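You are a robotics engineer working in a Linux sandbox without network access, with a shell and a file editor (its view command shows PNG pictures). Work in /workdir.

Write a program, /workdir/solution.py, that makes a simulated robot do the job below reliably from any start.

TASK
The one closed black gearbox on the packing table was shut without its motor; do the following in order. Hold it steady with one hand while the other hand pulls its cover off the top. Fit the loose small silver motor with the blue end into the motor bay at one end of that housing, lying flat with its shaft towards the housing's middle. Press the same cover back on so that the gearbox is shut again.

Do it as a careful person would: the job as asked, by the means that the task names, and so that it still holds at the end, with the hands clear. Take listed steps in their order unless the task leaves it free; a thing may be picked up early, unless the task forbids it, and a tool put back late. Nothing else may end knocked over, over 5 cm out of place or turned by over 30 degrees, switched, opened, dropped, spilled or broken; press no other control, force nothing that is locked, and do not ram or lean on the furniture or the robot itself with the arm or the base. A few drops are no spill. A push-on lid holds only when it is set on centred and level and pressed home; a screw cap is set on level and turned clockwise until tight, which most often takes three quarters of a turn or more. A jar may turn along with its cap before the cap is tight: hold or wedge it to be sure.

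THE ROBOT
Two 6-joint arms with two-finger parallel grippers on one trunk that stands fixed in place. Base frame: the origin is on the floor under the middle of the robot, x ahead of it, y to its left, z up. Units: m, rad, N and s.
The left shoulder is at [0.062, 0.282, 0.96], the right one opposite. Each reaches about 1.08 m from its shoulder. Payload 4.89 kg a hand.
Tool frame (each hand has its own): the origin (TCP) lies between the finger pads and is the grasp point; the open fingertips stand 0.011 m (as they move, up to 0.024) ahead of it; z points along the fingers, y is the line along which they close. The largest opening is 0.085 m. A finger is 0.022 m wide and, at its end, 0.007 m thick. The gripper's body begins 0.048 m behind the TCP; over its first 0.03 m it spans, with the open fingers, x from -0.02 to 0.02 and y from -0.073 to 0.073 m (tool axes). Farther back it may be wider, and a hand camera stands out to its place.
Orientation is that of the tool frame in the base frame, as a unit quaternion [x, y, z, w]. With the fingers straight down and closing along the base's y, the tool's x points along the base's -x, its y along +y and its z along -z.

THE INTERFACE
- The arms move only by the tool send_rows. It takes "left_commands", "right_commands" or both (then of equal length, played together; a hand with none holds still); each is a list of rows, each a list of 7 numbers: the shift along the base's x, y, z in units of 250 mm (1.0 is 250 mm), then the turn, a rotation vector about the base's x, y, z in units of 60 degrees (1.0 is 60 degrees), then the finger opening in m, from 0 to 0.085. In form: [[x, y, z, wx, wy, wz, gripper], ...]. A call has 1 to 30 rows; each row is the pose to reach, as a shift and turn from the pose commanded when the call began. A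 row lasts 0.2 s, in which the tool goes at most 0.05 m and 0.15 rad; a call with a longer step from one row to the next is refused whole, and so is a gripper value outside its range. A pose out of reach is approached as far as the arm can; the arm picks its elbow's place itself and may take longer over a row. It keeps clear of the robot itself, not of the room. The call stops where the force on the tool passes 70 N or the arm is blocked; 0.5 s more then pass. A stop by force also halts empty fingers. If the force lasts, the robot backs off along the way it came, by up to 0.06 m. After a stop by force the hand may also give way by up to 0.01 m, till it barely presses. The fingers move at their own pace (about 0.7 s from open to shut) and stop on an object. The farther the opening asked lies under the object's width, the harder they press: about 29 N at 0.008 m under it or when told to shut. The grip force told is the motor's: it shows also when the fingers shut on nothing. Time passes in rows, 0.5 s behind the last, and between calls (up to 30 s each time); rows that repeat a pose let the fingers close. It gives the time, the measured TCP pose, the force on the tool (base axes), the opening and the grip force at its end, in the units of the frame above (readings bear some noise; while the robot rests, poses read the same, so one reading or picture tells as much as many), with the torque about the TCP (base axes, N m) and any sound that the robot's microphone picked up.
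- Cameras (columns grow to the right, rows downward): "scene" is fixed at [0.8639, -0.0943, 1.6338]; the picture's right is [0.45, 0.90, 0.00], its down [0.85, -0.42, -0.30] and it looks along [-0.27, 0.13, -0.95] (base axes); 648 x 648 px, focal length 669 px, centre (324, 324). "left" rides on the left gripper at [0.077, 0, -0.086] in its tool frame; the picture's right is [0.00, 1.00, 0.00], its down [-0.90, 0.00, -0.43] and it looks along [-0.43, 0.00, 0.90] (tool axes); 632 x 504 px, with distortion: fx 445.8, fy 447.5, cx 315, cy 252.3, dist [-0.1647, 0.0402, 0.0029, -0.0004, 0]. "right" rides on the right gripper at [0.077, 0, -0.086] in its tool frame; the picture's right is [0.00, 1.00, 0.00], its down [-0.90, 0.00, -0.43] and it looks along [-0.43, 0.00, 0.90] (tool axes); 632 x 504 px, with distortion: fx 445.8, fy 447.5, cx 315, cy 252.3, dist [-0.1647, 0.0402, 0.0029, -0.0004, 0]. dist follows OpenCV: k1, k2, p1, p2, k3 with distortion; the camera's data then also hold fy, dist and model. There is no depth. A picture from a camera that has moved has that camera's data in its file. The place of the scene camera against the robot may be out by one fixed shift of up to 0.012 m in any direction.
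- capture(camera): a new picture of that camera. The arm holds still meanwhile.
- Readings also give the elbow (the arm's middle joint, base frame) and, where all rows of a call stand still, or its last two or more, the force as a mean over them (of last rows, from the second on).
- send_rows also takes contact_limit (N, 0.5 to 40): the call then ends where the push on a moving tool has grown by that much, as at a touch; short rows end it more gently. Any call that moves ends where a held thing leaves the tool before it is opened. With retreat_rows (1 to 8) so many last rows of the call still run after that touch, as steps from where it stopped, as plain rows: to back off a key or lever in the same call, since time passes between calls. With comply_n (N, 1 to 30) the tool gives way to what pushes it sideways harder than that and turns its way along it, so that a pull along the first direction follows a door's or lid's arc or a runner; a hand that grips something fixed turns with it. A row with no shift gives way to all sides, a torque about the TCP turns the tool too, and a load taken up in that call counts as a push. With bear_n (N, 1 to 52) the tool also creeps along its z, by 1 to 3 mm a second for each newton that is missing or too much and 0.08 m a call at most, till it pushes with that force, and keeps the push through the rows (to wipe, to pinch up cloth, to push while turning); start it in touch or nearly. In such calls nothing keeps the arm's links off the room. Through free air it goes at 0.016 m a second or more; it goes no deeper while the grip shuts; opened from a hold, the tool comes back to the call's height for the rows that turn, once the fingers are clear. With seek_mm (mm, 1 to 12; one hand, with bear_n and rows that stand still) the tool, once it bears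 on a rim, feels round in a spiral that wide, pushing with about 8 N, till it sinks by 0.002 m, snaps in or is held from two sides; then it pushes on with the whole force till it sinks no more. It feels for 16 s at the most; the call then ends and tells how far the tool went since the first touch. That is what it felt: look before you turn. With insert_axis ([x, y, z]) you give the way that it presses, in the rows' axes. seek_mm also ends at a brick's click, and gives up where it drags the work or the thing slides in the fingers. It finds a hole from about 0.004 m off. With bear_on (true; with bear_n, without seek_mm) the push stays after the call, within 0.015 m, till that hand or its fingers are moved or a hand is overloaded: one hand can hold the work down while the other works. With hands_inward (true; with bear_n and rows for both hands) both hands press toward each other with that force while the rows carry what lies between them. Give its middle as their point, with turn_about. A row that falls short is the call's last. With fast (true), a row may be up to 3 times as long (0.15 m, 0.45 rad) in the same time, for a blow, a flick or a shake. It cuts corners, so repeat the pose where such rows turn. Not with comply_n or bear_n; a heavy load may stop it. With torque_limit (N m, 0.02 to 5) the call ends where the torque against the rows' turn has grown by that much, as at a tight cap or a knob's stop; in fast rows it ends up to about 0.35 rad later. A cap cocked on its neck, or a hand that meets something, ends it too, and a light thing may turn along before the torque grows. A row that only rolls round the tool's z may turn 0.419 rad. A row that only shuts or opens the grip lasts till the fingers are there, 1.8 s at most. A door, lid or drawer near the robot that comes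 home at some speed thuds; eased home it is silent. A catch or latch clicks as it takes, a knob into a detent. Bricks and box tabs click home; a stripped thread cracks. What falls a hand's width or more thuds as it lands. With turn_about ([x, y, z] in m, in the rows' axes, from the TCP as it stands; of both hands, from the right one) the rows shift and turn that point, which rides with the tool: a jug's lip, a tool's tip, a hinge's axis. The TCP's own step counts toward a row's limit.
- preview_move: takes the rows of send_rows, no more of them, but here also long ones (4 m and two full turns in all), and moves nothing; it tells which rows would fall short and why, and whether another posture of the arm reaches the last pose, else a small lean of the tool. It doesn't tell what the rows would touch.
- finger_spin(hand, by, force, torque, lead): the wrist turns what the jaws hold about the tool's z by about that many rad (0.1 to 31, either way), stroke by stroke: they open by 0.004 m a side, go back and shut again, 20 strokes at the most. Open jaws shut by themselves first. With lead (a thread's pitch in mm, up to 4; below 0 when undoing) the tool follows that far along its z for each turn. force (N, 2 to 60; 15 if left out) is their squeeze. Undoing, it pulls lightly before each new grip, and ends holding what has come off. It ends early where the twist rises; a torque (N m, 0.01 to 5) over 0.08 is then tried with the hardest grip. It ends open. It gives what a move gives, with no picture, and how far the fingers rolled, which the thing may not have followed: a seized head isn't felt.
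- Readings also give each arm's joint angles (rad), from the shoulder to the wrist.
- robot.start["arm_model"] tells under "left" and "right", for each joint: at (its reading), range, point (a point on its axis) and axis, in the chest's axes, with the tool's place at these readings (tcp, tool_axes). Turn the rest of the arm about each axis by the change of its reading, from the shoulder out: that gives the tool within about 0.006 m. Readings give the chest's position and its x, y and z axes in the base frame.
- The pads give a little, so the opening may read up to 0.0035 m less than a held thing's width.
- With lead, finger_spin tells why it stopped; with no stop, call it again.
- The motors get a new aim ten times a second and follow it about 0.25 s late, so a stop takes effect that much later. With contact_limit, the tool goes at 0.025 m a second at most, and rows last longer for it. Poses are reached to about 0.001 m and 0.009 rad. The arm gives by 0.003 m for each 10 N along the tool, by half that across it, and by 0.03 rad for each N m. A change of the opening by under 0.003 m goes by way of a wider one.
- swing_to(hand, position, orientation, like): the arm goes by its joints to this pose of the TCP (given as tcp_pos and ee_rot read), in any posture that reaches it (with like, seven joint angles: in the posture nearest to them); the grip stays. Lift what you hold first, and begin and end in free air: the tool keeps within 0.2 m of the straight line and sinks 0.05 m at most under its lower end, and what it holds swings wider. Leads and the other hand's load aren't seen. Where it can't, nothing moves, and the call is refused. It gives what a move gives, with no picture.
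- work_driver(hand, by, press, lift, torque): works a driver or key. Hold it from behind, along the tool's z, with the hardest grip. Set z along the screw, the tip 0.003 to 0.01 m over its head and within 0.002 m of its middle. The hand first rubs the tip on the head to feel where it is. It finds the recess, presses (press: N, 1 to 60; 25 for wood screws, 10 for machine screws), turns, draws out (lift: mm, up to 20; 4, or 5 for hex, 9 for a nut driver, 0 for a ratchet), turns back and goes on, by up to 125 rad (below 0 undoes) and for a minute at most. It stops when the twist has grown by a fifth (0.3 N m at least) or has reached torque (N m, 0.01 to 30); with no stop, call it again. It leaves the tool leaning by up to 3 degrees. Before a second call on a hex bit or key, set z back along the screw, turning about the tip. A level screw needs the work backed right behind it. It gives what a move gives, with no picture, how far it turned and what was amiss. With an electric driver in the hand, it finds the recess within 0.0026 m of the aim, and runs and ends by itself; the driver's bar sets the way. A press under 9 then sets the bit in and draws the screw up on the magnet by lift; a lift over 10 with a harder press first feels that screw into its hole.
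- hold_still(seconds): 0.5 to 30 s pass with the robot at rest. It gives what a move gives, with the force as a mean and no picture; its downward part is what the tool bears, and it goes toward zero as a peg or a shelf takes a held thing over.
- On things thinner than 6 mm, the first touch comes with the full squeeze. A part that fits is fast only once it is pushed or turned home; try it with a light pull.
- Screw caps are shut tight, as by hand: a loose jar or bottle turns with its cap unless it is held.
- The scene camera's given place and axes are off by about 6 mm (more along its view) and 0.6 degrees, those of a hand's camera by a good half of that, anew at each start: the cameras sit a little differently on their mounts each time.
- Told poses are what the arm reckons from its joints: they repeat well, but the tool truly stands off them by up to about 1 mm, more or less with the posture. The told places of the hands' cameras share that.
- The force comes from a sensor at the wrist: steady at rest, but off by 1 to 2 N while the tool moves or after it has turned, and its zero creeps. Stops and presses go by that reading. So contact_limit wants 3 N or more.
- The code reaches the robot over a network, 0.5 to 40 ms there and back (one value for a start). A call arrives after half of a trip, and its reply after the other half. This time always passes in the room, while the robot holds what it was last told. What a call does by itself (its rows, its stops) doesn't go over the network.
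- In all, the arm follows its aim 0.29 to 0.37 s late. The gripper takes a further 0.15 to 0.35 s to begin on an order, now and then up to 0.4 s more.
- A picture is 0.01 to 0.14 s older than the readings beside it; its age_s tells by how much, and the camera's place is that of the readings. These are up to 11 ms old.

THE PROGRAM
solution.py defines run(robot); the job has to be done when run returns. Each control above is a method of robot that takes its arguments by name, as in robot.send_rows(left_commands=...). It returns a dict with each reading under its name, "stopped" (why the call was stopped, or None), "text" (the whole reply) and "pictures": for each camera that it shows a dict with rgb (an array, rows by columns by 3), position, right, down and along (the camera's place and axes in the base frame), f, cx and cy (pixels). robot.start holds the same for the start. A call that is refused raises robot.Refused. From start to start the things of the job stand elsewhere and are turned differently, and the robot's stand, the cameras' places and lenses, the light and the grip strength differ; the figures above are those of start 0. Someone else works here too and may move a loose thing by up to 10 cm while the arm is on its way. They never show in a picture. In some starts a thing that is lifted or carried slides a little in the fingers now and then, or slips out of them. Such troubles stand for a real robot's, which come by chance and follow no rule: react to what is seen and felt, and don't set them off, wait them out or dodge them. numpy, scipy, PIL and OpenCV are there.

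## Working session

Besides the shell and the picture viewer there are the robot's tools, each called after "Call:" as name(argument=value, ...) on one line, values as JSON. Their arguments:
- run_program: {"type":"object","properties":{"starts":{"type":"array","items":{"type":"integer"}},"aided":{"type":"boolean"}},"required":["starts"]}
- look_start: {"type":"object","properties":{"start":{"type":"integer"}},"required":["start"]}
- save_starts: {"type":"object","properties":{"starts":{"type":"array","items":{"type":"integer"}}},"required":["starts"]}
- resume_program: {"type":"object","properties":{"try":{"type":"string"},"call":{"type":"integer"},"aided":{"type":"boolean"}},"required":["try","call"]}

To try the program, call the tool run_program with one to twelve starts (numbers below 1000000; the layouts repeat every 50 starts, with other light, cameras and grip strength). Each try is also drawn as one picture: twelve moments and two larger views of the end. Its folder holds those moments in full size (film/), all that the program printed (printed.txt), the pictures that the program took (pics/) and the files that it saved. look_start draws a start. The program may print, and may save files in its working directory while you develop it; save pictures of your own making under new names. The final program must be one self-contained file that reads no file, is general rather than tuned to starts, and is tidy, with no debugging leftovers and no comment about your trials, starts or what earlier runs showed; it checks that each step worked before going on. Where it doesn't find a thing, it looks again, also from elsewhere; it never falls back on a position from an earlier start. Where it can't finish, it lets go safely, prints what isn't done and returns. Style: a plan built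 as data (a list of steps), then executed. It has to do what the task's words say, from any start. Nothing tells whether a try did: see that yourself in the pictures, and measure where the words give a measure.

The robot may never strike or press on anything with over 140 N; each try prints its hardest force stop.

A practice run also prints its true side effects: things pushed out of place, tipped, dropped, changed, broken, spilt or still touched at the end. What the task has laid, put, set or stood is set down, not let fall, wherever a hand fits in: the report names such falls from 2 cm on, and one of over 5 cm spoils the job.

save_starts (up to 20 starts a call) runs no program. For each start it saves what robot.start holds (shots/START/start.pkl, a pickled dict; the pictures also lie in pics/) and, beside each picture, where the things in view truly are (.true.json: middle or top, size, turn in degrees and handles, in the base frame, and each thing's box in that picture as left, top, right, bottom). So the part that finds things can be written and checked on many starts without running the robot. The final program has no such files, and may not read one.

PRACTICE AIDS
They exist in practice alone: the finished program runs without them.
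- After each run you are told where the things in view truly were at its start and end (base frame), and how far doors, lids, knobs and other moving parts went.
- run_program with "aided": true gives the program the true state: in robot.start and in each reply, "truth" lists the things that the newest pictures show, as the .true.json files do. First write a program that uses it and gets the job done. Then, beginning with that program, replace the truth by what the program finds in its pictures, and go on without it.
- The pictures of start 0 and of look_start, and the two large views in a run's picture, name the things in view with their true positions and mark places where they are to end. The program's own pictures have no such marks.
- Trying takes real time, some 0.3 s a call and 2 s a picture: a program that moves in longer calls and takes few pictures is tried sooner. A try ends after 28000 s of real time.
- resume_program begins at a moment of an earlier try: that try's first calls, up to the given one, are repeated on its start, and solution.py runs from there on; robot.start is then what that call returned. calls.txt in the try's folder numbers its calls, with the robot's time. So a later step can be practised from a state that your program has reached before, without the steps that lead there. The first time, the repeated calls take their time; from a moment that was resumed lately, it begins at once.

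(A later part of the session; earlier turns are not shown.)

```bash
cd /workdir && sed -n 1,520p solution.py
```

```text
"""Open the closed gearbox, fit the loose motor, and press the cover back on.

The two halves of the gearbox are flush and only a centimetre high, so fingers
coming from above cannot hold one half without the other. The right hand
therefore lets the narrow end stand out over the table's side edge, where the
left hand holds the housing like a vise. The right hand does the work and at
last puts the gearbox back where it stood.
"""
from collections import namedtuple
from itertools import islice

import cv2
import numpy as np
from scipy.ndimage import gaussian_filter1d, map_coordinates
from scipy.spatial.transform import Rotation

MM = 0.001
UP = np.array([0.0, 0.0, 1.0])


class Trouble(Exception):
    """A step did not go as planned."""


# ---------------------------------------------------------------- geometry

def unit(vector):
    return vector / np.linalg.norm(vector)


def heading(angle):
    return np.array([np.cos(angle), np.sin(angle), 0.0])


def wrap(angle):
    return (angle + np.pi) % (2 * np.pi) - np.pi


def turn(rotation_vector):
    return Rotation.from_rotvec(rotation_vector).as_matrix()


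def turn_between(start, end):
    return Rotation.from_matrix(end @ start.T).as_rotvec()


def frame(z, y):
    return np.column_stack([np.cross(y, z), y, z])


def aim(yaw, tilt=0.0):
    """Tool axes: fingers down, leaning by tilt towards yaw, where the camera looks."""
    ahead = heading(yaw)
    return frame(ahead * np.sin(tilt) - UP * np.cos(tilt), np.cross(UP, ahead))


class Place(namedtuple("Place", "point yaw")):
    """Where a part lies: the middle of its underside, and the way that it points."""

    def at(self, along=0.0, across=0.0, up=0.0):
        return self.carry(np.array([along, across, up]))

    def carry(self, points):
        return self.point + points @ turn(UP * self.yaw).T

    def local(self, points):
        return (points - self.point) @ turn(UP * self.yaw)

    def shifted(self, along=0.0, across=0.0, up=0.0):
        return Place(self.at(along, across, up), self.yaw)

    def reversed(self):
        return Place(self.point, self.yaw + np.pi)

    def distance(self, other):
        return np.linalg.norm((self.point - other.point)[:2])


# ---------------------------------------------------------------- the parts

WIDE, NARROW, MOTOR_WIDTH = 0.026, 0.020, 0.0195


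def block(xs, ys, zs):
    """The corners of a box whose bounds are given in millimetres."""
    return np.array([(x, y, z) for x in xs for y in ys for z in zs], float) * MM


def barrel(xs, radius, middle, flat):
    """A lying cylinder, cut flat at the given distance above and below its axis."""
    angles = np.linspace(0, 2 * np.pi, 36, endpoint=False)
    return np.array([(x, radius * np.cos(a), middle + np.clip(radius * np.sin(a), -flat, flat))
                     for x in xs for a in angles]) * MM


def shell(height):
    """The gearbox's outline: a wide part with the motor bay, then a narrow part."""
    return [block((-57, 20), (-13, 13), (0, height)), block((20, 57), (-10, 10), (0, height))]


class Part:
    """A part's shape as convex pieces. Its x runs from the wide or blue end to the other.

    The face is what stands out in a picture: of a glossy part whose sides mirror the table,
    only the top.
    """

    def __init__(self, name, pieces, glossy):
        self.name, self.pieces = name, pieces
        self.corners = np.vstack(pieces)
        self.width, self.height = np.ptp(self.corners[:, 1]), self.corners[:, 2].max()
        self.face = [piece[piece[:, 2] > 0] for piece in pieces] if glossy else pieces

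    def near(self, place, points, margin):
        """Which points lie, seen from above, within a margin of the part at this place."""
        bounds = self.corners.max(axis=0)[:2] + margin
        return np.all(np.abs(place.local(points)[..., :2]) < bounds, axis=-1)


GEARBOX = Part("gearbox", shell(21), glossy=True)
HOUSING = Part("housing", shell(11), glossy=True)
COVER = Part("cover", shell(10), glossy=True)
TIPPED = Part("tipped gearbox", [block((-57, 20), (-10.5, 10.5), (0, 26)),
                                 block((12, 57), (-10.5, 10.5), (0, 23))], glossy=True)
MOTOR = Part("motor", [barrel((-12.4, 12.4), 9.8, 7.5, 7.7), barrel((12, 19.5), 3.3, 7.5, 3.3)],
             glossy=False)
BLUE_END = barrel((-12.4, -6.5), 9.5, 7.5, 7.5)
CAN = barrel((-6.5, 12.4), 9.5, 7.5, 7.5)


# ---------------------------------------------------------------- vision

def tip_reach(opening):
    """How far the fingertips stand ahead of the tool's origin."""
    return np.interp(opening, [0.0, 0.03, 0.045, 0.06, 0.075, 0.085],
                     [0.0237, 0.0237, 0.0223, 0.0195, 0.015, 0.011])


def finger_pads(opening):
    gap, tip = opening / 2 / MM, tip_reach(opening) / MM
    return [block((-11, 11), (side * gap, side * (gap + 7)), (tip - 37, tip)) for side in (-1, 1)]


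def finger_shapes(opening):
    """Generous outlines of both fingers with their links, in the tool frame."""
    gap, tip = opening / 2 / MM, tip_reach(opening) / MM
    shapes = []
    for side in (-1, 1):
        shapes.append(block((-12, 12), (side * (gap - 1), side * (gap + 16)), (tip - 40, tip + 1)))
        shapes.append(block((-20, 20), (side * (gap + 3), side * (gap + 50)), (-60, tip - 30)))
    return shapes


class View:
    """A picture, its camera, and how much each pixel looks like bare table or like blue."""

    def __init__(self, picture, hand=None):
        self.position = np.array(picture["position"], float)
        axes = np.column_stack([picture["right"], picture["down"], picture["along"]])
        self.axes = Rotation.from_matrix(axes).as_matrix()
        self.focal = np.array([picture["f"], picture.get("fy", picture["f"])])
        self.centre = np.array([picture["cx"], picture["cy"]])
        self.distortion = picture.get("dist", (0, 0, 0, 0, 0))
        self.rgb = np.asarray(picture["rgb"])
        smooth = cv2.GaussianBlur(self.rgb.astype(np.float32), (0, 0), 0.7) + 4
        red, green, blue = cv2.split(smooth)
        warmth = np.log(red / blue)
        lit = red > 0.5 * np.percentile(red, 90)
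        wood = lit & (warmth > np.percentile(warmth[lit], 92) - 0.15)
        tone = red - 0.62 * np.exp(np.median(warmth[wood])) * blue
        self.wood = np.clip(tone / np.median(tone[wood]), -0.2, 1.5).astype(np.float32)
        self.tint = np.clip(1 + (warmth - np.median(warmth[wood])) / 0.35, 0, 1.2)
        self.blue = np.clip((np.log(blue / np.maximum(red, green)) - 0.2) / 0.3, 0, 1)
        self.seen = np.ones(red.shape, np.float32)
        if hand is not None:
            self.position += hand.axes @ hand.camera_shift
            for shape in finger_shapes(hand.opening):
                self.hide(hand.point + shape @ hand.axes.T)

    def project(self, points):
        local = (points - self.position) @ self.axes
        x, y = np.moveaxis(local[..., :2] / np.maximum(local[..., 2:], 1e-3), -1, 0)
        k1, k2, p1, p2, k3 = self.distortion
        r = np.minimum(x * x + y * y, 2.0)
        radial = 1 + r * (k1 + r * (k2 + r * k3))
        bent = np.stack([x * radial + 2 * p1 * x * y + p2 * (r + 2 * x * x),
                         y * radial + 2 * p2 * x * y + p1 * (r + 2 * y * y)], -1)
        return bent * self.focal + self.centre

    def hull(self, points):
        return cv2.convexHull(self.project(points).astype(np.float32))

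    def hide(self, points):
        cv2.fillConvexPoly(self.seen, np.round(self.hull(points)).astype(np.int32), 0)

    def keep_to(self, table):
        """Hide all but the table's top, the one background that the parts stand out from."""
        rows, columns = np.indices(self.seen.shape, np.float32)
        (fx, fy), (cx, cy) = self.focal, self.centre
        matrix = np.array([[fx, 0, cx], [0, fy, cy], [0, 0, 1]])
        rays = cv2.undistortPoints(np.dstack([columns, rows]).reshape(-1, 1, 2), matrix,
                                   np.array(self.distortion, float))
        rays = np.dstack([rays.reshape(*rows.shape, 2), np.ones(rows.shape)]) @ self.axes.T
        lengths = (table.corner.point[2] - self.position[2]) / np.minimum(rays[..., 2:], -1e-3)
        self.seen *= table.holds(self.position + rays * lengths, 2 * MM)
        return self

    @staticmethod
    def read(image, pixels):
        return map_coordinates(image, [pixels[..., 1], pixels[..., 0]], order=1)

    def flatten(self, image, points):
        """The image's values at a grid of points in the room."""
        return cv2.remap(image, self.project(points).astype(np.float32), None, cv2.INTER_LINEAR)

    def cue(self, part):
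        """Silver stands out from the table by its tint alone, black also by its darkness."""
        return self.tint if part is MOTOR else self.wood

    def outline(self, pieces):
        """Points on the silhouette of convex pieces, with outward normals in the picture."""
        hulls = [self.hull(piece) for piece in pieces]
        points, normals = [], []
        for piece in pieces:
            pixels = self.project(piece).astype(np.float32)
            ring = cv2.convexHull(pixels, returnPoints=False)[:, 0]
            lengths = np.linalg.norm(pixels[np.roll(ring, -1)] - pixels[ring], axis=1)
            ends = np.cumsum(lengths)
            for mark in np.arange(0.5, ends[-1], 2.0):
                edge = np.searchsorted(ends, mark)
                a, b = ring[edge], ring[(edge + 1) % len(ring)]
                point = piece[b] + (piece[a] - piece[b]) * (ends[edge] - mark) / lengths[edge]
                dx, dy = (pixels[b] - pixels[a]) / lengths[edge]
                points.append(point)
                normals.append((dy, -dx))
        points, normals = np.array(points), np.array(normals)
        probes = self.project(points) + 2.5 * normals
        keep = [all(cv2.pointPolygonTest(hull, tuple(probe), False) < 0 for hull in hulls)
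                for probe in probes]
        return points[keep], normals[keep]

    def edges(self, image, pixels, normals, reach):
        """Along each normal, the offset and strength of the best step from part to table."""
        steps = np.arange(-reach - 2, reach + 2.01, 0.5)
        lines = pixels[:, None] + normals[:, None] * steps[:, None]
        slope = gaussian_filter1d(self.read(image, lines), 1.6, order=1, mode="nearest")
        best = 4 + np.argmax((slope * np.exp(-0.5 * (steps / reach) ** 2))[:, 4:-4], axis=1)
        before, peak, after = (slope[np.arange(len(best)), best + k] for k in (-1, 0, 1))
        fine = np.clip((before - after) / np.minimum(2 * (before - 2 * peak + after), -1e-6), -1, 1)
        visible = self.read(self.seen, lines).min(axis=1) > 0.99
        return steps[best] + 0.5 * fine, np.clip(peak / 0.05, 0, 1) ** 2, visible

    def fit(self, image, pieces, placed, start, spread, reaches, usable=None):
        """Move the pieces until their silhouette lies on the picture's edges.

        placed(points, values) puts model points into the room. Returns the values, the
        share of the visible silhouette that lies on an edge, and the share that is visible.
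        """
        values, spread = np.array(start, float), np.array(spread, float)
        for reach in reaches:
            origin = placed(np.zeros(3), values)
            axes = placed(np.eye(3), values) - origin
            points, normals = self.outline([placed(piece, values) for piece in pieces])
            points = (points - origin) @ axes.T
            if usable is not None:
                points, normals = points[usable(points)], normals[usable(points)]
            pixels = self.project(placed(points, values))
            offsets, strength, visible = self.edges(image, pixels, normals, reach)
            moves = [self.project(placed(points, values + nudge)) - pixels
                     for nudge in np.diag(spread) * 1e-3]
            slopes = np.column_stack([(move * normals).sum(1) * 1e3 for move in moves])
            change = np.zeros(len(values))
            for _ in range(4):
                misfit = offsets - slopes @ change
                weights = strength * visible / (1 + (misfit / (0.4 * reach)) ** 2)
                normal = slopes.T * weights
                change = np.linalg.solve(normal @ slopes + np.eye(len(values)), normal @ offsets)
            values += change * spread
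        on_edge = (np.abs(misfit) < 1.5) & (strength > 0.3) & visible
        return values, on_edge.sum() / max(visible.sum(), 1), visible.mean()

    def fit_part(self, part, guess, usable=None, doubt=2 * MM):
        """Refine the place of a part that lies flat at the guess's height."""
        def placed(points, values):
            return Place(np.array([values[0], values[1], guess.point[2]]), values[2]).carry(points)

        scale = self.focal[0] / np.linalg.norm(guess.point - self.position)
        wide = max(2.5, doubt * scale)
        (x, y, yaw), match, share = self.fit(
            self.cue(part), part.face, placed, [*guess.point[:2], guess.yaw], [0.01, 0.01, 0.3],
            [wide, wide, max(2.5, wide / 2), 2.5, 2.5], usable)
        return Place(np.array([x, y, guess.point[2]]), yaw), match, share

    def matches(self, part, middle, radius, cell, allowed):
        """Places near middle where the part's shape fits a top view of the table, best first."""
        size = int((part.pieces[1][:, 0].max() + 0.02 + 2 * part.height) / cell)
        span = np.arange(-size - int(radius / cell), size + int(radius / cell) + 1) * cell
        grid = middle + np.stack([*np.meshgrid(span, span), np.zeros((len(span),) * 2)], -1)
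        seen = self.flatten(self.seen, grid)
        bare = (np.clip(2 * self.flatten(self.cue(part), grid) - 0.5, 0, 1) - 0.5) * seen
        blue = self.flatten(self.blue, grid) * seen
        eye = self.position - middle

        def stencil(pieces, yaw):
            image = np.zeros((2 * size + 1,) * 2, np.uint8)
            for piece in pieces:
                rays = piece @ turn(UP * yaw).T - eye
                corners = ((eye - rays * eye[2] / rays[:, 2:])[:, :2] / cell + size) * 16
                cv2.fillConvexPoly(image, cv2.convexHull(corners.astype(np.int32)), 1, shift=4)
            return image

        def mean(image, mask):
            return cv2.filter2D(image, -1, (mask / max(np.abs(mask).sum(), 1)).astype(np.float32))

        best, best_yaw = np.full(bare.shape, -9.0), np.zeros(bare.shape)
        for yaw in np.radians(np.arange(0, 360, 7.5)):
            inside = stencil(part.pieces, yaw)
            gap = cv2.distanceTransform(1 - inside, cv2.DIST_L2, 5) * cell
            around = (gap > cell) & (gap < 0.004 + 2 * cell)
            score = 2 * mean(bare, around - inside.astype(float))
            if part is MOTOR:
                end = stencil([BLUE_END], yaw)
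                if heading(yaw) @ eye > 0:
                    end &= 1 - stencil([CAN], yaw)
                score += 0.5 * (mean(blue, end) - mean(blue, inside - end))
            best_yaw[score > best] = yaw
            best = np.maximum(best, score)
        best[~allowed(grid) | (np.linalg.norm(grid - middle, axis=-1) > radius)] = -9
        while best.max() > 0.3:
            row, column = np.unravel_index(np.argmax(best), best.shape)
            yield Place(grid[row, column], best_yaw[row, column]), best[row, column]
            cv2.circle(best, (int(column), int(row)), int(0.03 / cell), -9, -1)

    def shows_blue(self, place):
        middle = BLUE_END.mean(axis=0)
        pixels = self.project(place.carry(0.85 * BLUE_END + 0.15 * middle))
        return self.read(self.blue, pixels).mean() > 0.1

    def base_on_left(self, place):
        """How clearly a tipped gearbox has its base on the left (above 0) or on the right.

        One wall of the housing is notched at its end. Seen along the gearbox, the table
        shows through the far end's upper wall or through the near end's lower wall.
        """
        def table_shows(end, side, height):
            notch = block(end * np.arange(45, 61), side * np.arange(2, 7), (height,))
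            wood = self.read(self.wood * self.seen, self.project(place.carry(notch)))
            return np.clip(4 * wood - 0.6, 0, 1).mean()

        return sum(side * table_shows(end, side, height)
                   for end, height in ((1, 23), (-1, 4)) for side in (1, -1))

    def blue_spot(self, middle, radius, allowed):
        """Where the motor's blue end is, however the motor lies, or None."""
        span = np.arange(-radius, radius, MM)
        grid = middle + np.stack([*np.meshgrid(span, span), np.full((len(span),) * 2, 0.012)], -1)
        blue = cv2.GaussianBlur(self.flatten(self.blue * self.seen, grid), (0, 0), 4)
        blue *= allowed(grid)
        if blue.max() < 0.15:
            return None
        return grid[np.unravel_index(np.argmax(blue), blue.shape)] - UP * 0.012

    def find(self, part, middle, radius, table, allowed):
        """The part's place, or None if nothing in the picture fits it well.

        The ends of a tipped gearbox look alike; it is said to point away from the camera.
        """
        def fit_on_table(guess):
            return self.fit_part(part, guess, lambda at: table.holds(guess.carry(at), 4 * MM),
                                 doubt=2 * MM if part is MOTOR else 4 * MM)

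        self.keep_to(table)
        for rough, _ in islice(self.matches(part, middle, radius, 2.5 * MM, allowed), 3):
            for guess, likeness in self.matches(part, rough.point, 0.012, 1.0 * MM, allowed):
                if part is MOTOR:
                    place, match, share = fit_on_table(guess)
                    good = likeness > 0.8 and share > 0.5 and self.shows_blue(place)
                else:
                    fits = fit_on_table(guess), fit_on_table(guess.reversed())
                    place, match, share = max(fits, key=lambda fit: fit[1])
                    good = match > (0.73 if part is TIPPED else 0.8) and share > 0.65
                if part is TIPPED and place.local(self.position)[0] > 0:
                    place = place.reversed()
                if good and allowed(place.point[None]):
                    return place
        return None

    def fit_wide_end(self, part, guess):
        """The place of a gearbox half by its wide part alone, and how well that matches."""
        return self.fit_part(part, guess, lambda points: points[:, 0] < 0.01, 4 * MM)[:2]

    def fit_held(self, part, hand, offset):
        """Where a gearbox half truly hangs in an upright hand that took it at this offset.

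        Returns the tool's offset and tilt against the part, and how well that matches.
        """
        def placed(points, values):
            hanging = points @ turn((0, values[3], values[4])).T + values[:3]
            return hand.point + (hanging - offset) @ aim(0.0) @ hand.axes.T

        values, match, _ = self.fit(self.wood, part.face, placed, np.zeros(5),
                                    [0.01, 0.001, 0.005, 0.2, 0.02], [40, 25, 12, 6, 3, 3],
                                    lambda points: points[:, 0] < -0.015)
        return (offset - values[:3] * (1, 0, 1)) @ turn((0, values[3], 0)), values[3], match

    def camera_error(self, hand):
        """How far the camera sits off its nominal mount, from where the finger pads appear."""
        gap, tip = hand.opening / 2, tip_reach(hand.opening)

        def placed(points, shift):
            return hand.point + (points - shift) @ hand.axes.T

        def usable(points):
            x, y, z = points.T
            inner = np.abs(y) < gap + 0.2 * MM
            at_tip = z > tip - 0.2 * MM
            return np.where(at_tip, np.where(inner, np.abs(x) < 7 * MM, np.abs(y) < gap + 5 * MM),
                            inner & (np.abs(z - tip + 14 * MM) < 10 * MM))

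        shift, match, _ = self.fit(self.wood, finger_pads(hand.opening), placed, np.zeros(3),
                                   [0.01] * 3, [40, 25, 12, 6, 3, 3], usable)
        return shift, match


# ---------------------------------------------------------------- arms

SHOULDERS = {"left": np.array([0.06, 0.42, 0.96]), "right": np.array([0.06, -0.42, 0.96])}
UPPER_ARM, FOREARM, WRIST_OFFSET, WRIST_LINK, HAND_LENGTH = 0.425, 0.3922, 0.1333, 0.0997, 0.242
JOINTS_LOW = np.array([-2.9, -1.6, 0.12, -1.1, -2.9, -2.98])
JOINTS_HIGH = np.array([2.9, 1.9, 2.85, 4.7, 2.9, 2.98])
CAMERA_BEHIND = 0.077


def joint_angles(side, point, axes, flip=1):
    """The six joint angles for a tool pose with the elbow up, or None if out of reach."""
    mirror = np.array([1.0, 1.0 if side == "left" else -1.0, 1.0])
    x, z = axes[:, 0] * mirror, axes[:, 2] * mirror
    wrist = (point - SHOULDERS[side]) * mirror - HAND_LENGTH * z
    pan = np.arctan2(-wrist[1], wrist[0]) - np.arcsin(min(1, WRIST_OFFSET / np.hypot(*wrist[:2])))
    outward = heading(-pan)
    normal = np.cross(UP, outward)
    link = flip * unit(np.cross(z, normal))
    reach, rise = (wrist - WRIST_LINK * link) @ np.column_stack([outward, UP])
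    cosine = (reach ** 2 + rise ** 2 - UPPER_ARM ** 2 - FOREARM ** 2) / (2 * UPPER_ARM * FOREARM)
    if abs(cosine) > 1:
        return None
    elbow = np.arccos(cosine)
    droop = np.arctan2(FOREARM * np.sin(elbow), UPPER_ARM + FOREARM * cosine)
    lift = np.arctan2(reach, rise) - droop
    pitch = wrap(lift + elbow - np.arctan2(-link[2], link @ outward) - 1.8) + 1.8
    angles = np.array([pan, lift, elbow, pitch, flip * np.arccos(np.clip(-z @ normal, -1, 1)),
                       np.arctan2(x @ np.cross(z, link), -x @ link)])
    return angles if np.all((angles > JOINTS_LOW) & (angles < JOINTS_HIGH)) else None


def hand_spheres(opening):
    """Spheres (x, y, z, radius) in the tool frame that enclose the hand and its camera."""
    gap, tip = opening / 2 / MM, tip_reach(opening) / MM
    spheres = [(0, 0, z, 42) for z in (-85, -110, -135, -160)]
    spheres += [(0, 0, z, 62) for z in (-205, -245)]
    for side in (-1, 1):
        spheres += [(x, side * (gap + 3.5), tip - 5, 5.5) for x in (-7, 0, 7)]
        spheres += [(0, side * (gap + 5), tip - 18, 12), (0, side * (gap + 10), tip - 42, 18),
                    (0, side * (gap / 2 + 38), -60, 19), (80, side * 8, -96, 23)]
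        spheres += [(-42, side * 13, z, 16) for z in (-88, -106)]
    return np.array(spheres) * MM


class Pose(namedtuple("Pose", "point yaw tilt")):
    """A pose of the working hand, whose fingers always close along a level line."""

    @property
    def axes(self):
        return aim(self.yaw, self.tilt)

    @property
    def joints(self):
        return joint_angles("right", self.point, self.axes)

    def moved(self, shift):
        return self._replace(point=self.point + shift)

    def backed(self, distance):
        return self.moved(-distance * self.axes[:, 2])

    def line_to(self, goal, step):
        """Poses on the way to the goal, turning the way round that the wrist can."""
        short = wrap(goal.yaw - self.yaw)
        for swing in (short, short - np.sign(short) * 2 * np.pi):
            shift, lean = goal.point - self.point, goal.tilt - self.tilt
            count = int(max(np.linalg.norm(shift) / step, np.hypot(swing, lean) / 0.12)) + 1
            poses = [Pose(self.point + t * shift, self.yaw + t * swing, self.tilt + t * lean)
                     for t in np.arange(1, count + 1) / count]
            joints = [pose.joints for pose in poses]
            if all(q is not None for q in joints) and np.all(np.abs(np.diff(joints, axis=0)) < 0.8):
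                return poses
        return None


class Grip(namedtuple("Grip", "twist tilt along tips contact opening")):
    """How a part is held: the hand's twist and tilt against it, the place along it, the
    heights of the fingertips and of the contact over its underside, and the opening before."""

    def pose(self, place):
        yaw, slope, rise = place.yaw + self.twist, np.tan(self.tilt), self.contact - self.tips
        far = min(rise / max(slope, 1e-6), 0.022 / np.cos(self.tilt) - rise * slope)
        corner = place.at(self.along, up=self.tips) - heading(yaw) * (far - rise * slope) / 2
        return Pose(corner - aim(yaw, self.tilt) @ (0.011, 0, tip_reach(0)), yaw, self.tilt)


class Hand:
    """One arm: its readings, the pose that it was last told, and its moves."""

    def __init__(self, robot, side, readings):
        self.robot, self.side, self.readings = robot, side, readings
        self.camera_shift = np.zeros(3)
        self.told = (self.point, self.axes)
        self.grip = min(self.opening, 0.085)
        self.view = None
```

```bash
cd /workdir && sed -n 520,1000p solution.py
```

```text
    @property
    def point(self):
        return np.array(self.readings[self.side + "_tcp_pos"])

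    @property
    def axes(self):
        return Rotation.from_quat(self.readings[self.side + "_ee_rot"]).as_matrix()

    @property
    def opening(self):
        return self.readings[self.side + "_gripper_width"]

    @property
    def force(self):
        return np.array(self.readings[self.side + "_ft_force"])

    @property
    def pose(self):
        point, axes = self.told
        yaw = np.arctan2(-axes[0, 1], axes[1, 1])
        return Pose(point, yaw, np.arctan2(axes[:, 2] @ heading(yaw), -axes[2, 2]))

    def follow(self, path, **limits):
        """Go through (point, axes) pairs. Returns whether the arm stopped on the way."""
        for first in range(0, len(path), 30):
            chunk = path[first:first + 30]
            rows = [[*((point - self.told[0]) / 0.25),
                     *(turn_between(self.told[1], axes) / (np.pi / 3)), self.grip]
                    for point, axes in chunk]
            reply = self.robot.send_rows(**{self.side + "_commands": rows}, **limits)
            self.readings.update(reply)
            if reply["stopped"] or "out of reach" in reply["text"]:
                self.told = (self.point, self.axes)
                return True
            self.told = chunk[-1]
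        return False

    def move(self, point, axes=None, step=0.03, rest=1, **limits):
        """Go straight to a pose. Returns whether the arm stopped on the way."""
        start, start_axes = self.told
        twist = np.zeros(3) if axes is None else turn_between(start_axes, axes)
        count = int(max(np.linalg.norm(point - start) / step, np.linalg.norm(twist) / 0.12)) + 1
        path = [(start + t * (point - start), turn(t * twist) @ start_axes)
                for t in np.arange(1, count + 1) / count]
        return self.follow(path + path[-1:] * rest, **limits)

    def shift(self, vector, **options):
        return self.move(self.told[0] + vector, **options)

    def go(self, point, axes=None, step=0.03):
        """Go straight through free air."""
        if self.move(point, axes, step) or np.linalg.norm(self.point - point) > 0.008:
            raise Trouble(f"the {self.side} hand was stopped on its way")

    def settle(self, point, axes):
        """Go to a pose through free air, and correct what the servos leave over."""
        self.go(point, axes, step=0.015)
        for _ in range(3):
            if np.linalg.norm(self.point - point) < 0.5 * MM:
                break
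            self.told = (self.point, self.axes)
            self.move(point, axes, rest=2)

    def feel(self, vector):
        """Creep along the vector. Returns whether something was touched."""
        return self.shift(vector, step=1.0 * MM, rest=0, contact_limit=4)

    def wipe(self, vector):
        """Move along the vector while the fingertips press lightly on what they touch."""
        self.shift(np.zeros(3), rest=4, bear_n=5)
        self.shift(vector, step=0.004, bear_n=5)
        self.told = (self.point, self.axes)

        """Open or shut the fingers and wait for them. Returns the opening reached."""
        self.grip = opening
        for _ in range(4):
            before = self.opening
            self.follow([self.told] * 3)
            if abs(self.opening - opening) < 1.5 * MM:
                break
            if self.readings[self.side + "_grasp_force"] > 15 and self.opening <= before + MM:
                break
        return self.opening

    def swing(self, point, axes, angles):
        """Go by the joints to a pose, in the posture nearest to the given angles."""
        reply = self.robot.swing_to(hand=self.side, position=list(point),
                                    orientation=list(Rotation.from_matrix(axes).as_quat()),
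                                    like=list(np.insert(angles, 2, 0.0)))
        self.readings.update(reply)
        self.told = (self.point, self.axes)
        if reply["stopped"] or np.linalg.norm(self.point - point) > 0.01:
            raise Trouble(f"the {self.side} arm could not change its posture")

    def picture(self):
        reply = self.robot.capture(camera=self.side)
        self.readings.update(reply)
        return reply["pictures"][self.side]

    def look(self):
        self.view = View(self.picture(), self)
        return self.view


# ---------------------------------------------------------------- the table

class Table:
    """The table's front left corner, and a map of where its top is bare.

    The corner's x runs from the front edge to the back, its y out over the left edge.
    """

    CELL = 0.003
    ORIGIN = np.array([0.0, -0.9])
    TALLEST = 0.32       # what stands on the table is taken to be this high
    JUT = 0.018          # and to jut out this far over its foot, as handles do

    def __init__(self, view, height):
        x, y = np.meshgrid(np.arange(0, 1.5, self.CELL), np.arange(0, 1.8, self.CELL))
        self.grid = np.stack([x + self.ORIGIN[0], y + self.ORIGIN[1], np.full(x.shape, height)], -1)
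        self.bare = np.zeros(x.shape, bool)
        self.distances = None
        self.corner = self.find_corner(view).shifted(up=height)
        self.add(view)

    def surface(self, view):
        """Where the view shows bare table, and where it shows something else."""
        seen = view.flatten(view.seen, self.grid) > 0.99
        wood = np.minimum(*(view.flatten(cue, self.grid) for cue in (view.wood, view.tint))) > 0.4
        return seen & wood, seen & ~wood

    def find_corner(self, view):
        bare, other = self.surface(view)
        bare = cv2.morphologyEx(bare.astype(np.uint8), cv2.MORPH_OPEN, np.ones((5, 5), np.uint8))
        count, labels, stats, _ = cv2.connectedComponentsWithStats(bare)
        if count < 2 or not other.any():
            raise Trouble("the table is not in view")
        top = labels == 1 + np.argmax(stats[1:, cv2.CC_STAT_AREA])
        rim = self.grid[top & (cv2.dilate(other.astype(np.uint8), np.ones((3, 3), np.uint8)) > 0)]

        def edges(yaw):
            depth, across, _ = (rim @ turn(UP * yaw)).T
            front = depth < np.percentile(depth, 1) + 0.005
            side = across > np.percentile(across, 99) - 0.005
            return front.sum(), side.sum(), np.median(depth[front]), np.median(across[side])

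        yaw = max(np.radians(np.arange(-10, 80, 0.25)), key=lambda angle: sum(edges(angle)[:2]))
        on_front, on_side, depth, across = edges(yaw)
        if min(on_front, on_side) * self.CELL < 0.15:
            raise Trouble("the table's front and left edges are not both in view")
        return Place(turn(UP * yaw) @ (depth, across, 0.0), yaw)

    def add(self, view):
        """Enter a view into the map. Whatever is large and not seen to be bare may be tall."""
        self.bare |= self.surface(view)[0]
        taken = (~self.bare & self.holds(self.grid, 0.025)).astype(np.uint8)
        patch = (self.grid[:31, :31] - self.grid[15, 15]) @ turn(UP * self.corner.yaw)
        square = (np.abs(patch).max(axis=-1) < 0.03).astype(np.uint8)
        tall = cv2.morphologyEx(taken, cv2.MORPH_OPEN, square)
        self.distances = cv2.distanceTransform(1 - tall, cv2.DIST_L2, 5) * self.CELL

    def holds(self, points, margin=0.0):
        local = self.corner.local(points)
        return (local[..., 0] > margin) & (local[..., 1] < -margin)

    def room(self, points):
        """The level distance from each point to the nearest tall thing."""
        return View.read(self.distances, (points[..., :2] - self.ORIGIN) / self.CELL)

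    def clearance(self, centres, radii):
        """The gap between spheres and the tall things."""
        heights = centres[:, 2] - self.corner.point[2]
        beside = np.maximum(self.room(centres) - np.clip(heights / 2, 0, self.JUT), 0)
        return np.min(np.hypot(beside, np.maximum(heights - self.TALLEST, 0)) - radii)

    def bare_spot(self, near):
        """The middle of a hand's breadth of bare table close to the given point."""
        free = cv2.distanceTransform(self.bare.astype(np.uint8), cv2.DIST_L2, 5) * self.CELL
        worth = 4 * np.minimum(free, 0.085) - np.linalg.norm(self.grid - near, axis=-1)
        return self.grid[np.unravel_index(np.argmax(worth), worth.shape)].copy()


# ---------------------------------------------------------------- the job

ATTEMPTS = 12
BENCH_HEIGHT = 0.76      # a table's customary height, which serves until the top is felt
EMPTY = 0.012            # fingers that shut further than this hold nothing
HOVER = 0.05             # the hand waits and looks this far back from a grip
CARRY_HEIGHT = 0.027     # a carried part passes over all the others
OVERHANG_START = 0.020   # along the gearbox: from here on it stands out over the edge
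VISE_TIPS = 0.025        # along the gearbox: how far the holding fingers reach
VISE_TOP = 0.0085        # their upper edge stays under the seam between housing and cover
VISE_BACK = 0.04         # from this far back they are clear of the housing
OVER_BALANCE = 0.87      # leaned this far, a gearbox on its side falls on to its base
SEAT = (-0.0418, 0.0, 0.0024)   # the fitted motor's place in the housing

GEARBOX_GRIPS = [Grip(twist, tilt, -0.01, 0.003, 0.012, 0.05)
                 for twist in (0, np.pi) for tilt in np.radians([0, 8, 16, 24, 32])]
TIPPED_GRIPS = [Grip(0, tilt, 0.0, 0.008, 0.018, 0.045) for tilt in np.radians([0, 12, 24, 32])]
LOOSE_COVER_GRIPS = [Grip(twist, tilt, along, 0.0015, 0.008, 0.04)
                     for twist in (0, np.pi) for tilt in np.radians([0, 15, 30])
                     for along in (-0.005, -0.045)]
LOOSE_MOTOR_GRIPS = [Grip(twist, tilt, 0.003 * abs(np.sin(twist)), 0.002, 0.0075,
                          0.038 + 0.016 * abs(np.sin(twist)))
                     for twist in np.radians(np.arange(-180, 180, 10))
                     for tilt in np.radians([0, 10, 20, 30, 35, 40])]
PRESSING_GRIPS = [Grip(twist, tilt, 0.0, 0.038, 0.04, 0.0)
                  for twist in np.radians([0, 90, 180, -90]) for tilt in np.radians([0, 15, 30])]
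PULLING_GRIP = Grip(0, 0, 0.038, 0.0015, 0.006, 0.045)
FITTING_GRIP = Grip(0, 0, 0.002, 0.0055, 0.0075, 0.04)
LIFTING_OUT_GRIP = Grip(0, 0, -0.002, 0.0095, 0.011, 0.04)
LEANING_GRIP = Grip(0, 0, 0.0, 0.017, 0.023, 0.045)
CLOSING_GRIP = Grip(0, 0, 0.0, 0.0015, 0.006, 0.047)

Hold = namedtuple("Hold", "part grip width origin")


class Job:
    """What is known of the table and the parts, and the ways of handling them."""

    def __init__(self, robot):
        readings = dict(robot.start)
        self.left, self.right = Hand(robot, "left", readings), Hand(robot, "right", readings)
        self.table = None
        self.site = None     # where the gearbox is worked on
        self.home = None     # where it stood before
        self.places = {}     # where each part that lies on the table was last seen
        self.held = None     # what the right hand holds
        self.motor_fitted = False
        self.mishaps = 0

    @property
    def clamped(self):
        """The housing counts as a part of its own while the left hand holds it."""
        return HOUSING in self.places

    # ---- keeping clear of things

    def gap(self, centres, radii, ignore):
        """The gap between spheres and the tall things, the other parts and the left hand."""
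        gaps = [self.table.clearance(centres, radii)]
        for part, place in self.places.items():
            if part is not ignore:
                local = place.local(centres)
                nearest = np.clip(local, part.corners.min(axis=0), part.corners.max(axis=0))
                gaps.append(np.min(np.linalg.norm(local - nearest, axis=1) - radii))
        vise = hand_spheres(self.left.opening)
        others = self.left.point + vise[:, :3] @ self.left.axes.T
        distances = np.linalg.norm(centres[:, None] - others, axis=2) - vise[:, 3]
        return min(*gaps, np.min(distances.min(axis=1) - radii))

    def clearance(self, pose, opening, ignore=None):
        """The gap between the right hand, with what it holds, and everything else."""
        spheres = hand_spheres(opening)
        gap = self.gap(pose.point + spheres[:, :3] @ pose.axes.T, spheres[:, 3], ignore)
        if self.held:
            corners = self.held_place(pose).carry(self.held.part.corners)
            gap = min(gap, self.table.clearance(corners, 0.0))
        return gap

    def elbow_room(self, part, place):
        """The gap between a part at this place and everything else, the table's edges too."""
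        corners = place.carry(part.corners)
        depth, across, _ = self.table.corner.local(place.point)
        return min(self.gap(corners, 0.0, part), depth - 0.04, -across - 0.04)

    def detours(self, start, goal, loaded):
        """Straight on, by the table's front strip or, with an empty hand, over everything."""
        def in_front(pose):
            depth = self.table.corner.local(pose.point)[0]
            return pose.moved(-heading(self.table.corner.yaw) * max(depth - 0.1, 0.0))

        def above(pose):
            height = self.table.corner.local(pose.point)[2]
            return self.within_reach(pose.moved(UP * (Table.TALLEST + 0.06 - height)))

        yield from ([], [in_front(start)], [in_front(goal)], [in_front(start), in_front(goal)])
        if not loaded:
            yield [above(start), above(goal)]

    def route(self, start, goal, opening, loaded):
        """Poses from start to goal that keep clear of things, or None. A load goes slowly."""
        ends = min(self.clearance(start, opening), self.clearance(goal, opening))
        best, best_gap = None, min(ends - MM, 0.002)
        for vias in self.detours(start, goal, loaded):
            legs = [a.line_to(b, 0.015 if loaded else 0.03)
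                    for a, b in zip([start] + vias, vias + [goal])]
            if None not in legs:
                poses = sum(legs, [])
                gap = min(self.clearance(pose, opening) for pose in poses)
                if gap > min(ends - MM, 0.02):
                    return poses
                if gap > best_gap:
                    best, best_gap = poses, gap
        return best

    def travel(self, goal):
        """Take the right hand to a pose, and stop there."""
        poses = self.route(self.right.pose, goal, self.right.grip, self.held is not None)
        if poses is None:
            raise Trouble("there is no free way for the right hand")
        stopped = self.right.follow([(pose.point, pose.axes) for pose in poses + poses[-1:]])
        self.check_hold()
        if stopped or np.linalg.norm(self.right.point - goal.point) > 0.008:
            raise Trouble("the right hand was stopped on its way")

    def rise(self, height):
        """Go straight up until the right hand is this high over the table."""
        missing = self.table.corner.point[2] + height - self.right.told[0][2]
        if missing > 0:
            self.travel(self.right.pose.moved(UP * missing))

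    def within_reach(self, pose):
        """The pose, drawn towards the shoulder until the arm reaches it easily."""
        inward = unit((SHOULDERS["right"] - pose.point) * (1, 1, 0))
        for pull in np.arange(0, 0.3, 0.01):
            joints = pose.moved(inward * pull).joints
            if joints is not None and joints[2] > 0.35:
                return pose.moved(inward * pull)
        raise Trouble("a pose is out of the right arm's reach")

    # ---- finding the parts

    def on_open_table(self, points):
        reached = np.linalg.norm((points - SHOULDERS["right"])[..., :2], axis=-1) < 1.12
        if self.clamped:
            reached &= ~HOUSING.near(self.places[HOUSING], points, 5 * MM)
        return reached & self.table.holds(points) & (self.table.room(points) > 0)

    def spot(self, view, part, middle, radius):
        return view.find(part, middle, radius, self.table, self.on_open_table)

    def overviews(self):
        """Views of the whole table, from one place after another."""
        corner = self.table.corner
        self.right.set_grip(0.085)
        for depth, across in ((0.02, -0.2), (0.02, -0.45), (0.02, -0.68),
                              (0.1, -0.55), (0.1, -0.32), (0.1, -0.1)):
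            self.travel(self.within_reach(Pose(corner.at(depth, across, 0.3), corner.yaw, 0.15)))
            view = self.right.look()
            self.table.add(view)
            yield view, corner.at(0.2, across)

    def search(self, part):
        """Look all over the table. A part that does not lie flat is first seen to."""
        blue = tipped = None
        for view, middle in self.overviews():
            place = self.spot(view, part, middle, 0.35)
            if place is not None:
                return place
            if part is MOTOR and blue is None:
                blue = view.blue_spot(middle, 0.2, self.on_open_table)
            if part is GEARBOX and tipped is None:
                tipped = self.spot(view, TIPPED, middle, 0.35)
        self.set_upright(tipped)
        if blue is not None:
            self.drag(MOTOR, Place(blue, self.site.yaw))
            raise Trouble("the motor did not lie flat on the table")
        raise Trouble(f"the {part.name} is nowhere to be seen")

    def look_for(self, part):
        """See where a part lies: from here if it is near its last place, else from elsewhere.

        Other loose parts that show beside it are noted too.
        """
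        last = self.places.pop(part, None)
        if part is GEARBOX:
            last = self.places.pop(TIPPED, last)
        place = None
        if last is not None:
            view = self.right.look()
            place = self.spot(view, part, last.point, 0.13)
            if part is GEARBOX and place is None:
                self.set_upright(self.spot(view, TIPPED, last.point, 0.13))
            for other in self.places.keys() - {HOUSING}:
                self.places[other] = self.spot(view, other, last.point, 0.13) or self.places[other]
        self.places[part] = place or self.search(part)
        return self.places[part]

    def look_down_on(self, place):
        """A view from straight above the wide end of a gearbox half."""
        wide_end = GEARBOX.corners[:, 0].min()
        self.travel(Pose(place.at(wide_end + CAMERA_BEHIND, 0, 0.065), place.yaw, 0))
        return self.right.look().keep_to(self.table)

    def measure(self, part):
        """The exact place of the gearbox or of one of its halves."""
        for _ in range(3):
            guess = self.places[part]
            place, match = self.look_down_on(guess).fit_wide_end(part, guess)
            if match < 0.7:
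                break
            self.places[part] = place
            if place.distance(guess) < 2.5 * MM:
                return place
        raise Trouble(f"the {part.name} is not seen where it was")

    # ---- picking and placing

    def held_place(self, pose):
        """Where the held part is when the hand is at this pose."""
        upright = Place(np.zeros(3), pose.yaw - self.held.grip.twist)
        return Place(pose.point - self.held.grip.pose(upright).point, upright.yaw)

    def plan_grip(self, part, grips, targets):
        """The easiest grip that can take the part from its place to one of the targets."""
        def strain(pose, opening):
            joints = [pose.joints, pose.backed(HOVER).joints, pose.moved(UP * CARRY_HEIGHT).joints]
            gap = min(self.clearance(at, opening, part) for at in (pose, pose.backed(HOVER)))
            if gap < 3 * MM or any(q is None for q in joints):
                return np.inf
            return 1.5 * max(0, 0.5 - joints[0][2]) + 40 * max(0, 0.015 - gap)

        def cost(grip):
            skew = abs(wrap(4 * grip.twist)) / 4
            awkward = grip.tilt + 2 * skew + 0.6 * abs(np.sin(grip.twist)) + 0.02 * abs(grip.twist)
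            return awkward + strain(grip.pose(self.places[part]), grip.opening)

        for effort, grip in sorted((cost(grip), grip) for grip in grips):
            if effort == np.inf:
                break
            start = grip.pose(self.places[part]).moved(UP * CARRY_HEIGHT)
            for target in targets:
                goal = grip.pose(target)
                if strain(goal, grip.opening) < 0.5 and self.route(
                        start, goal.moved(UP * CARRY_HEIGHT), grip.opening, loaded=True):
                    return grip, target
        return None

    def approach(self, part, grips, targets):
        """Hover over a part and look, until it is seen lying still under the hand.

        Returns a grip and a target, or None if no grip will do where the part lies.
        """
        for _ in range(ATTEMPTS):
            if part not in self.places:
                self.look_for(part)
            expected, plan = self.places[part], self.plan_grip(part, grips, targets)
            if plan is None:
                return None
            self.right.set_grip(plan[0].opening)
            self.travel(plan[0].pose(expected).backed(HOVER))
            hovering = self.right.point
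            seen = self.look_for(part)
            if (seen.distance(expected) < 0.01 and abs(wrap(seen.yaw - expected.yaw)) < 0.2
                    and np.linalg.norm(self.right.point - hovering) < MM):
                return (self.plan_grip(part, [plan[0]], targets)
                        or self.plan_grip(part, grips, targets))
        raise Trouble(f"the {part.name} is not seen at one place twice")

    def grasp(self, part, grip, place, width=None):
        """Go down on a part and shut the fingers on it."""
        pose = grip.pose(place)
        self.right.set_grip(grip.opening)
        self.travel(pose.backed(HOVER * 0.7))
        if self.right.move(pose.point, pose.axes, step=0.005, contact_limit=8):
            raise Trouble(f"the fingers touched something beside the {part.name}")
        self.right.settle(pose.point, pose.axes)
        opening = self.right.set_grip(0.0)
        if opening < EMPTY or (width is not None and abs(opening - width) > 3 * MM):
            raise Trouble(f"the fingers did not close on the {part.name} as they should")
        self.held = Hold(part, grip, opening, place)
        self.places.pop(part, None)

    def check_hold(self):
        if self.held and self.right.opening < EMPTY:
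            raise Trouble(f"the {self.held.part.name} slipped out of the fingers")

    def carry(self, target):
        """Take the held part to a point above the target."""
        goal = self.held.grip.pose(target)
        self.rise(goal.point[2] - target.point[2] + CARRY_HEIGHT)
        self.travel(goal.moved(UP * CARRY_HEIGHT))

    def set_down(self, expect_room=True):
        """Lower the held part until something bears it, let go, and draw back."""
        def height():
            pose = self.right.pose._replace(point=self.right.point)
            return self.table.corner.local(self.held_place(pose).point)[2]
```

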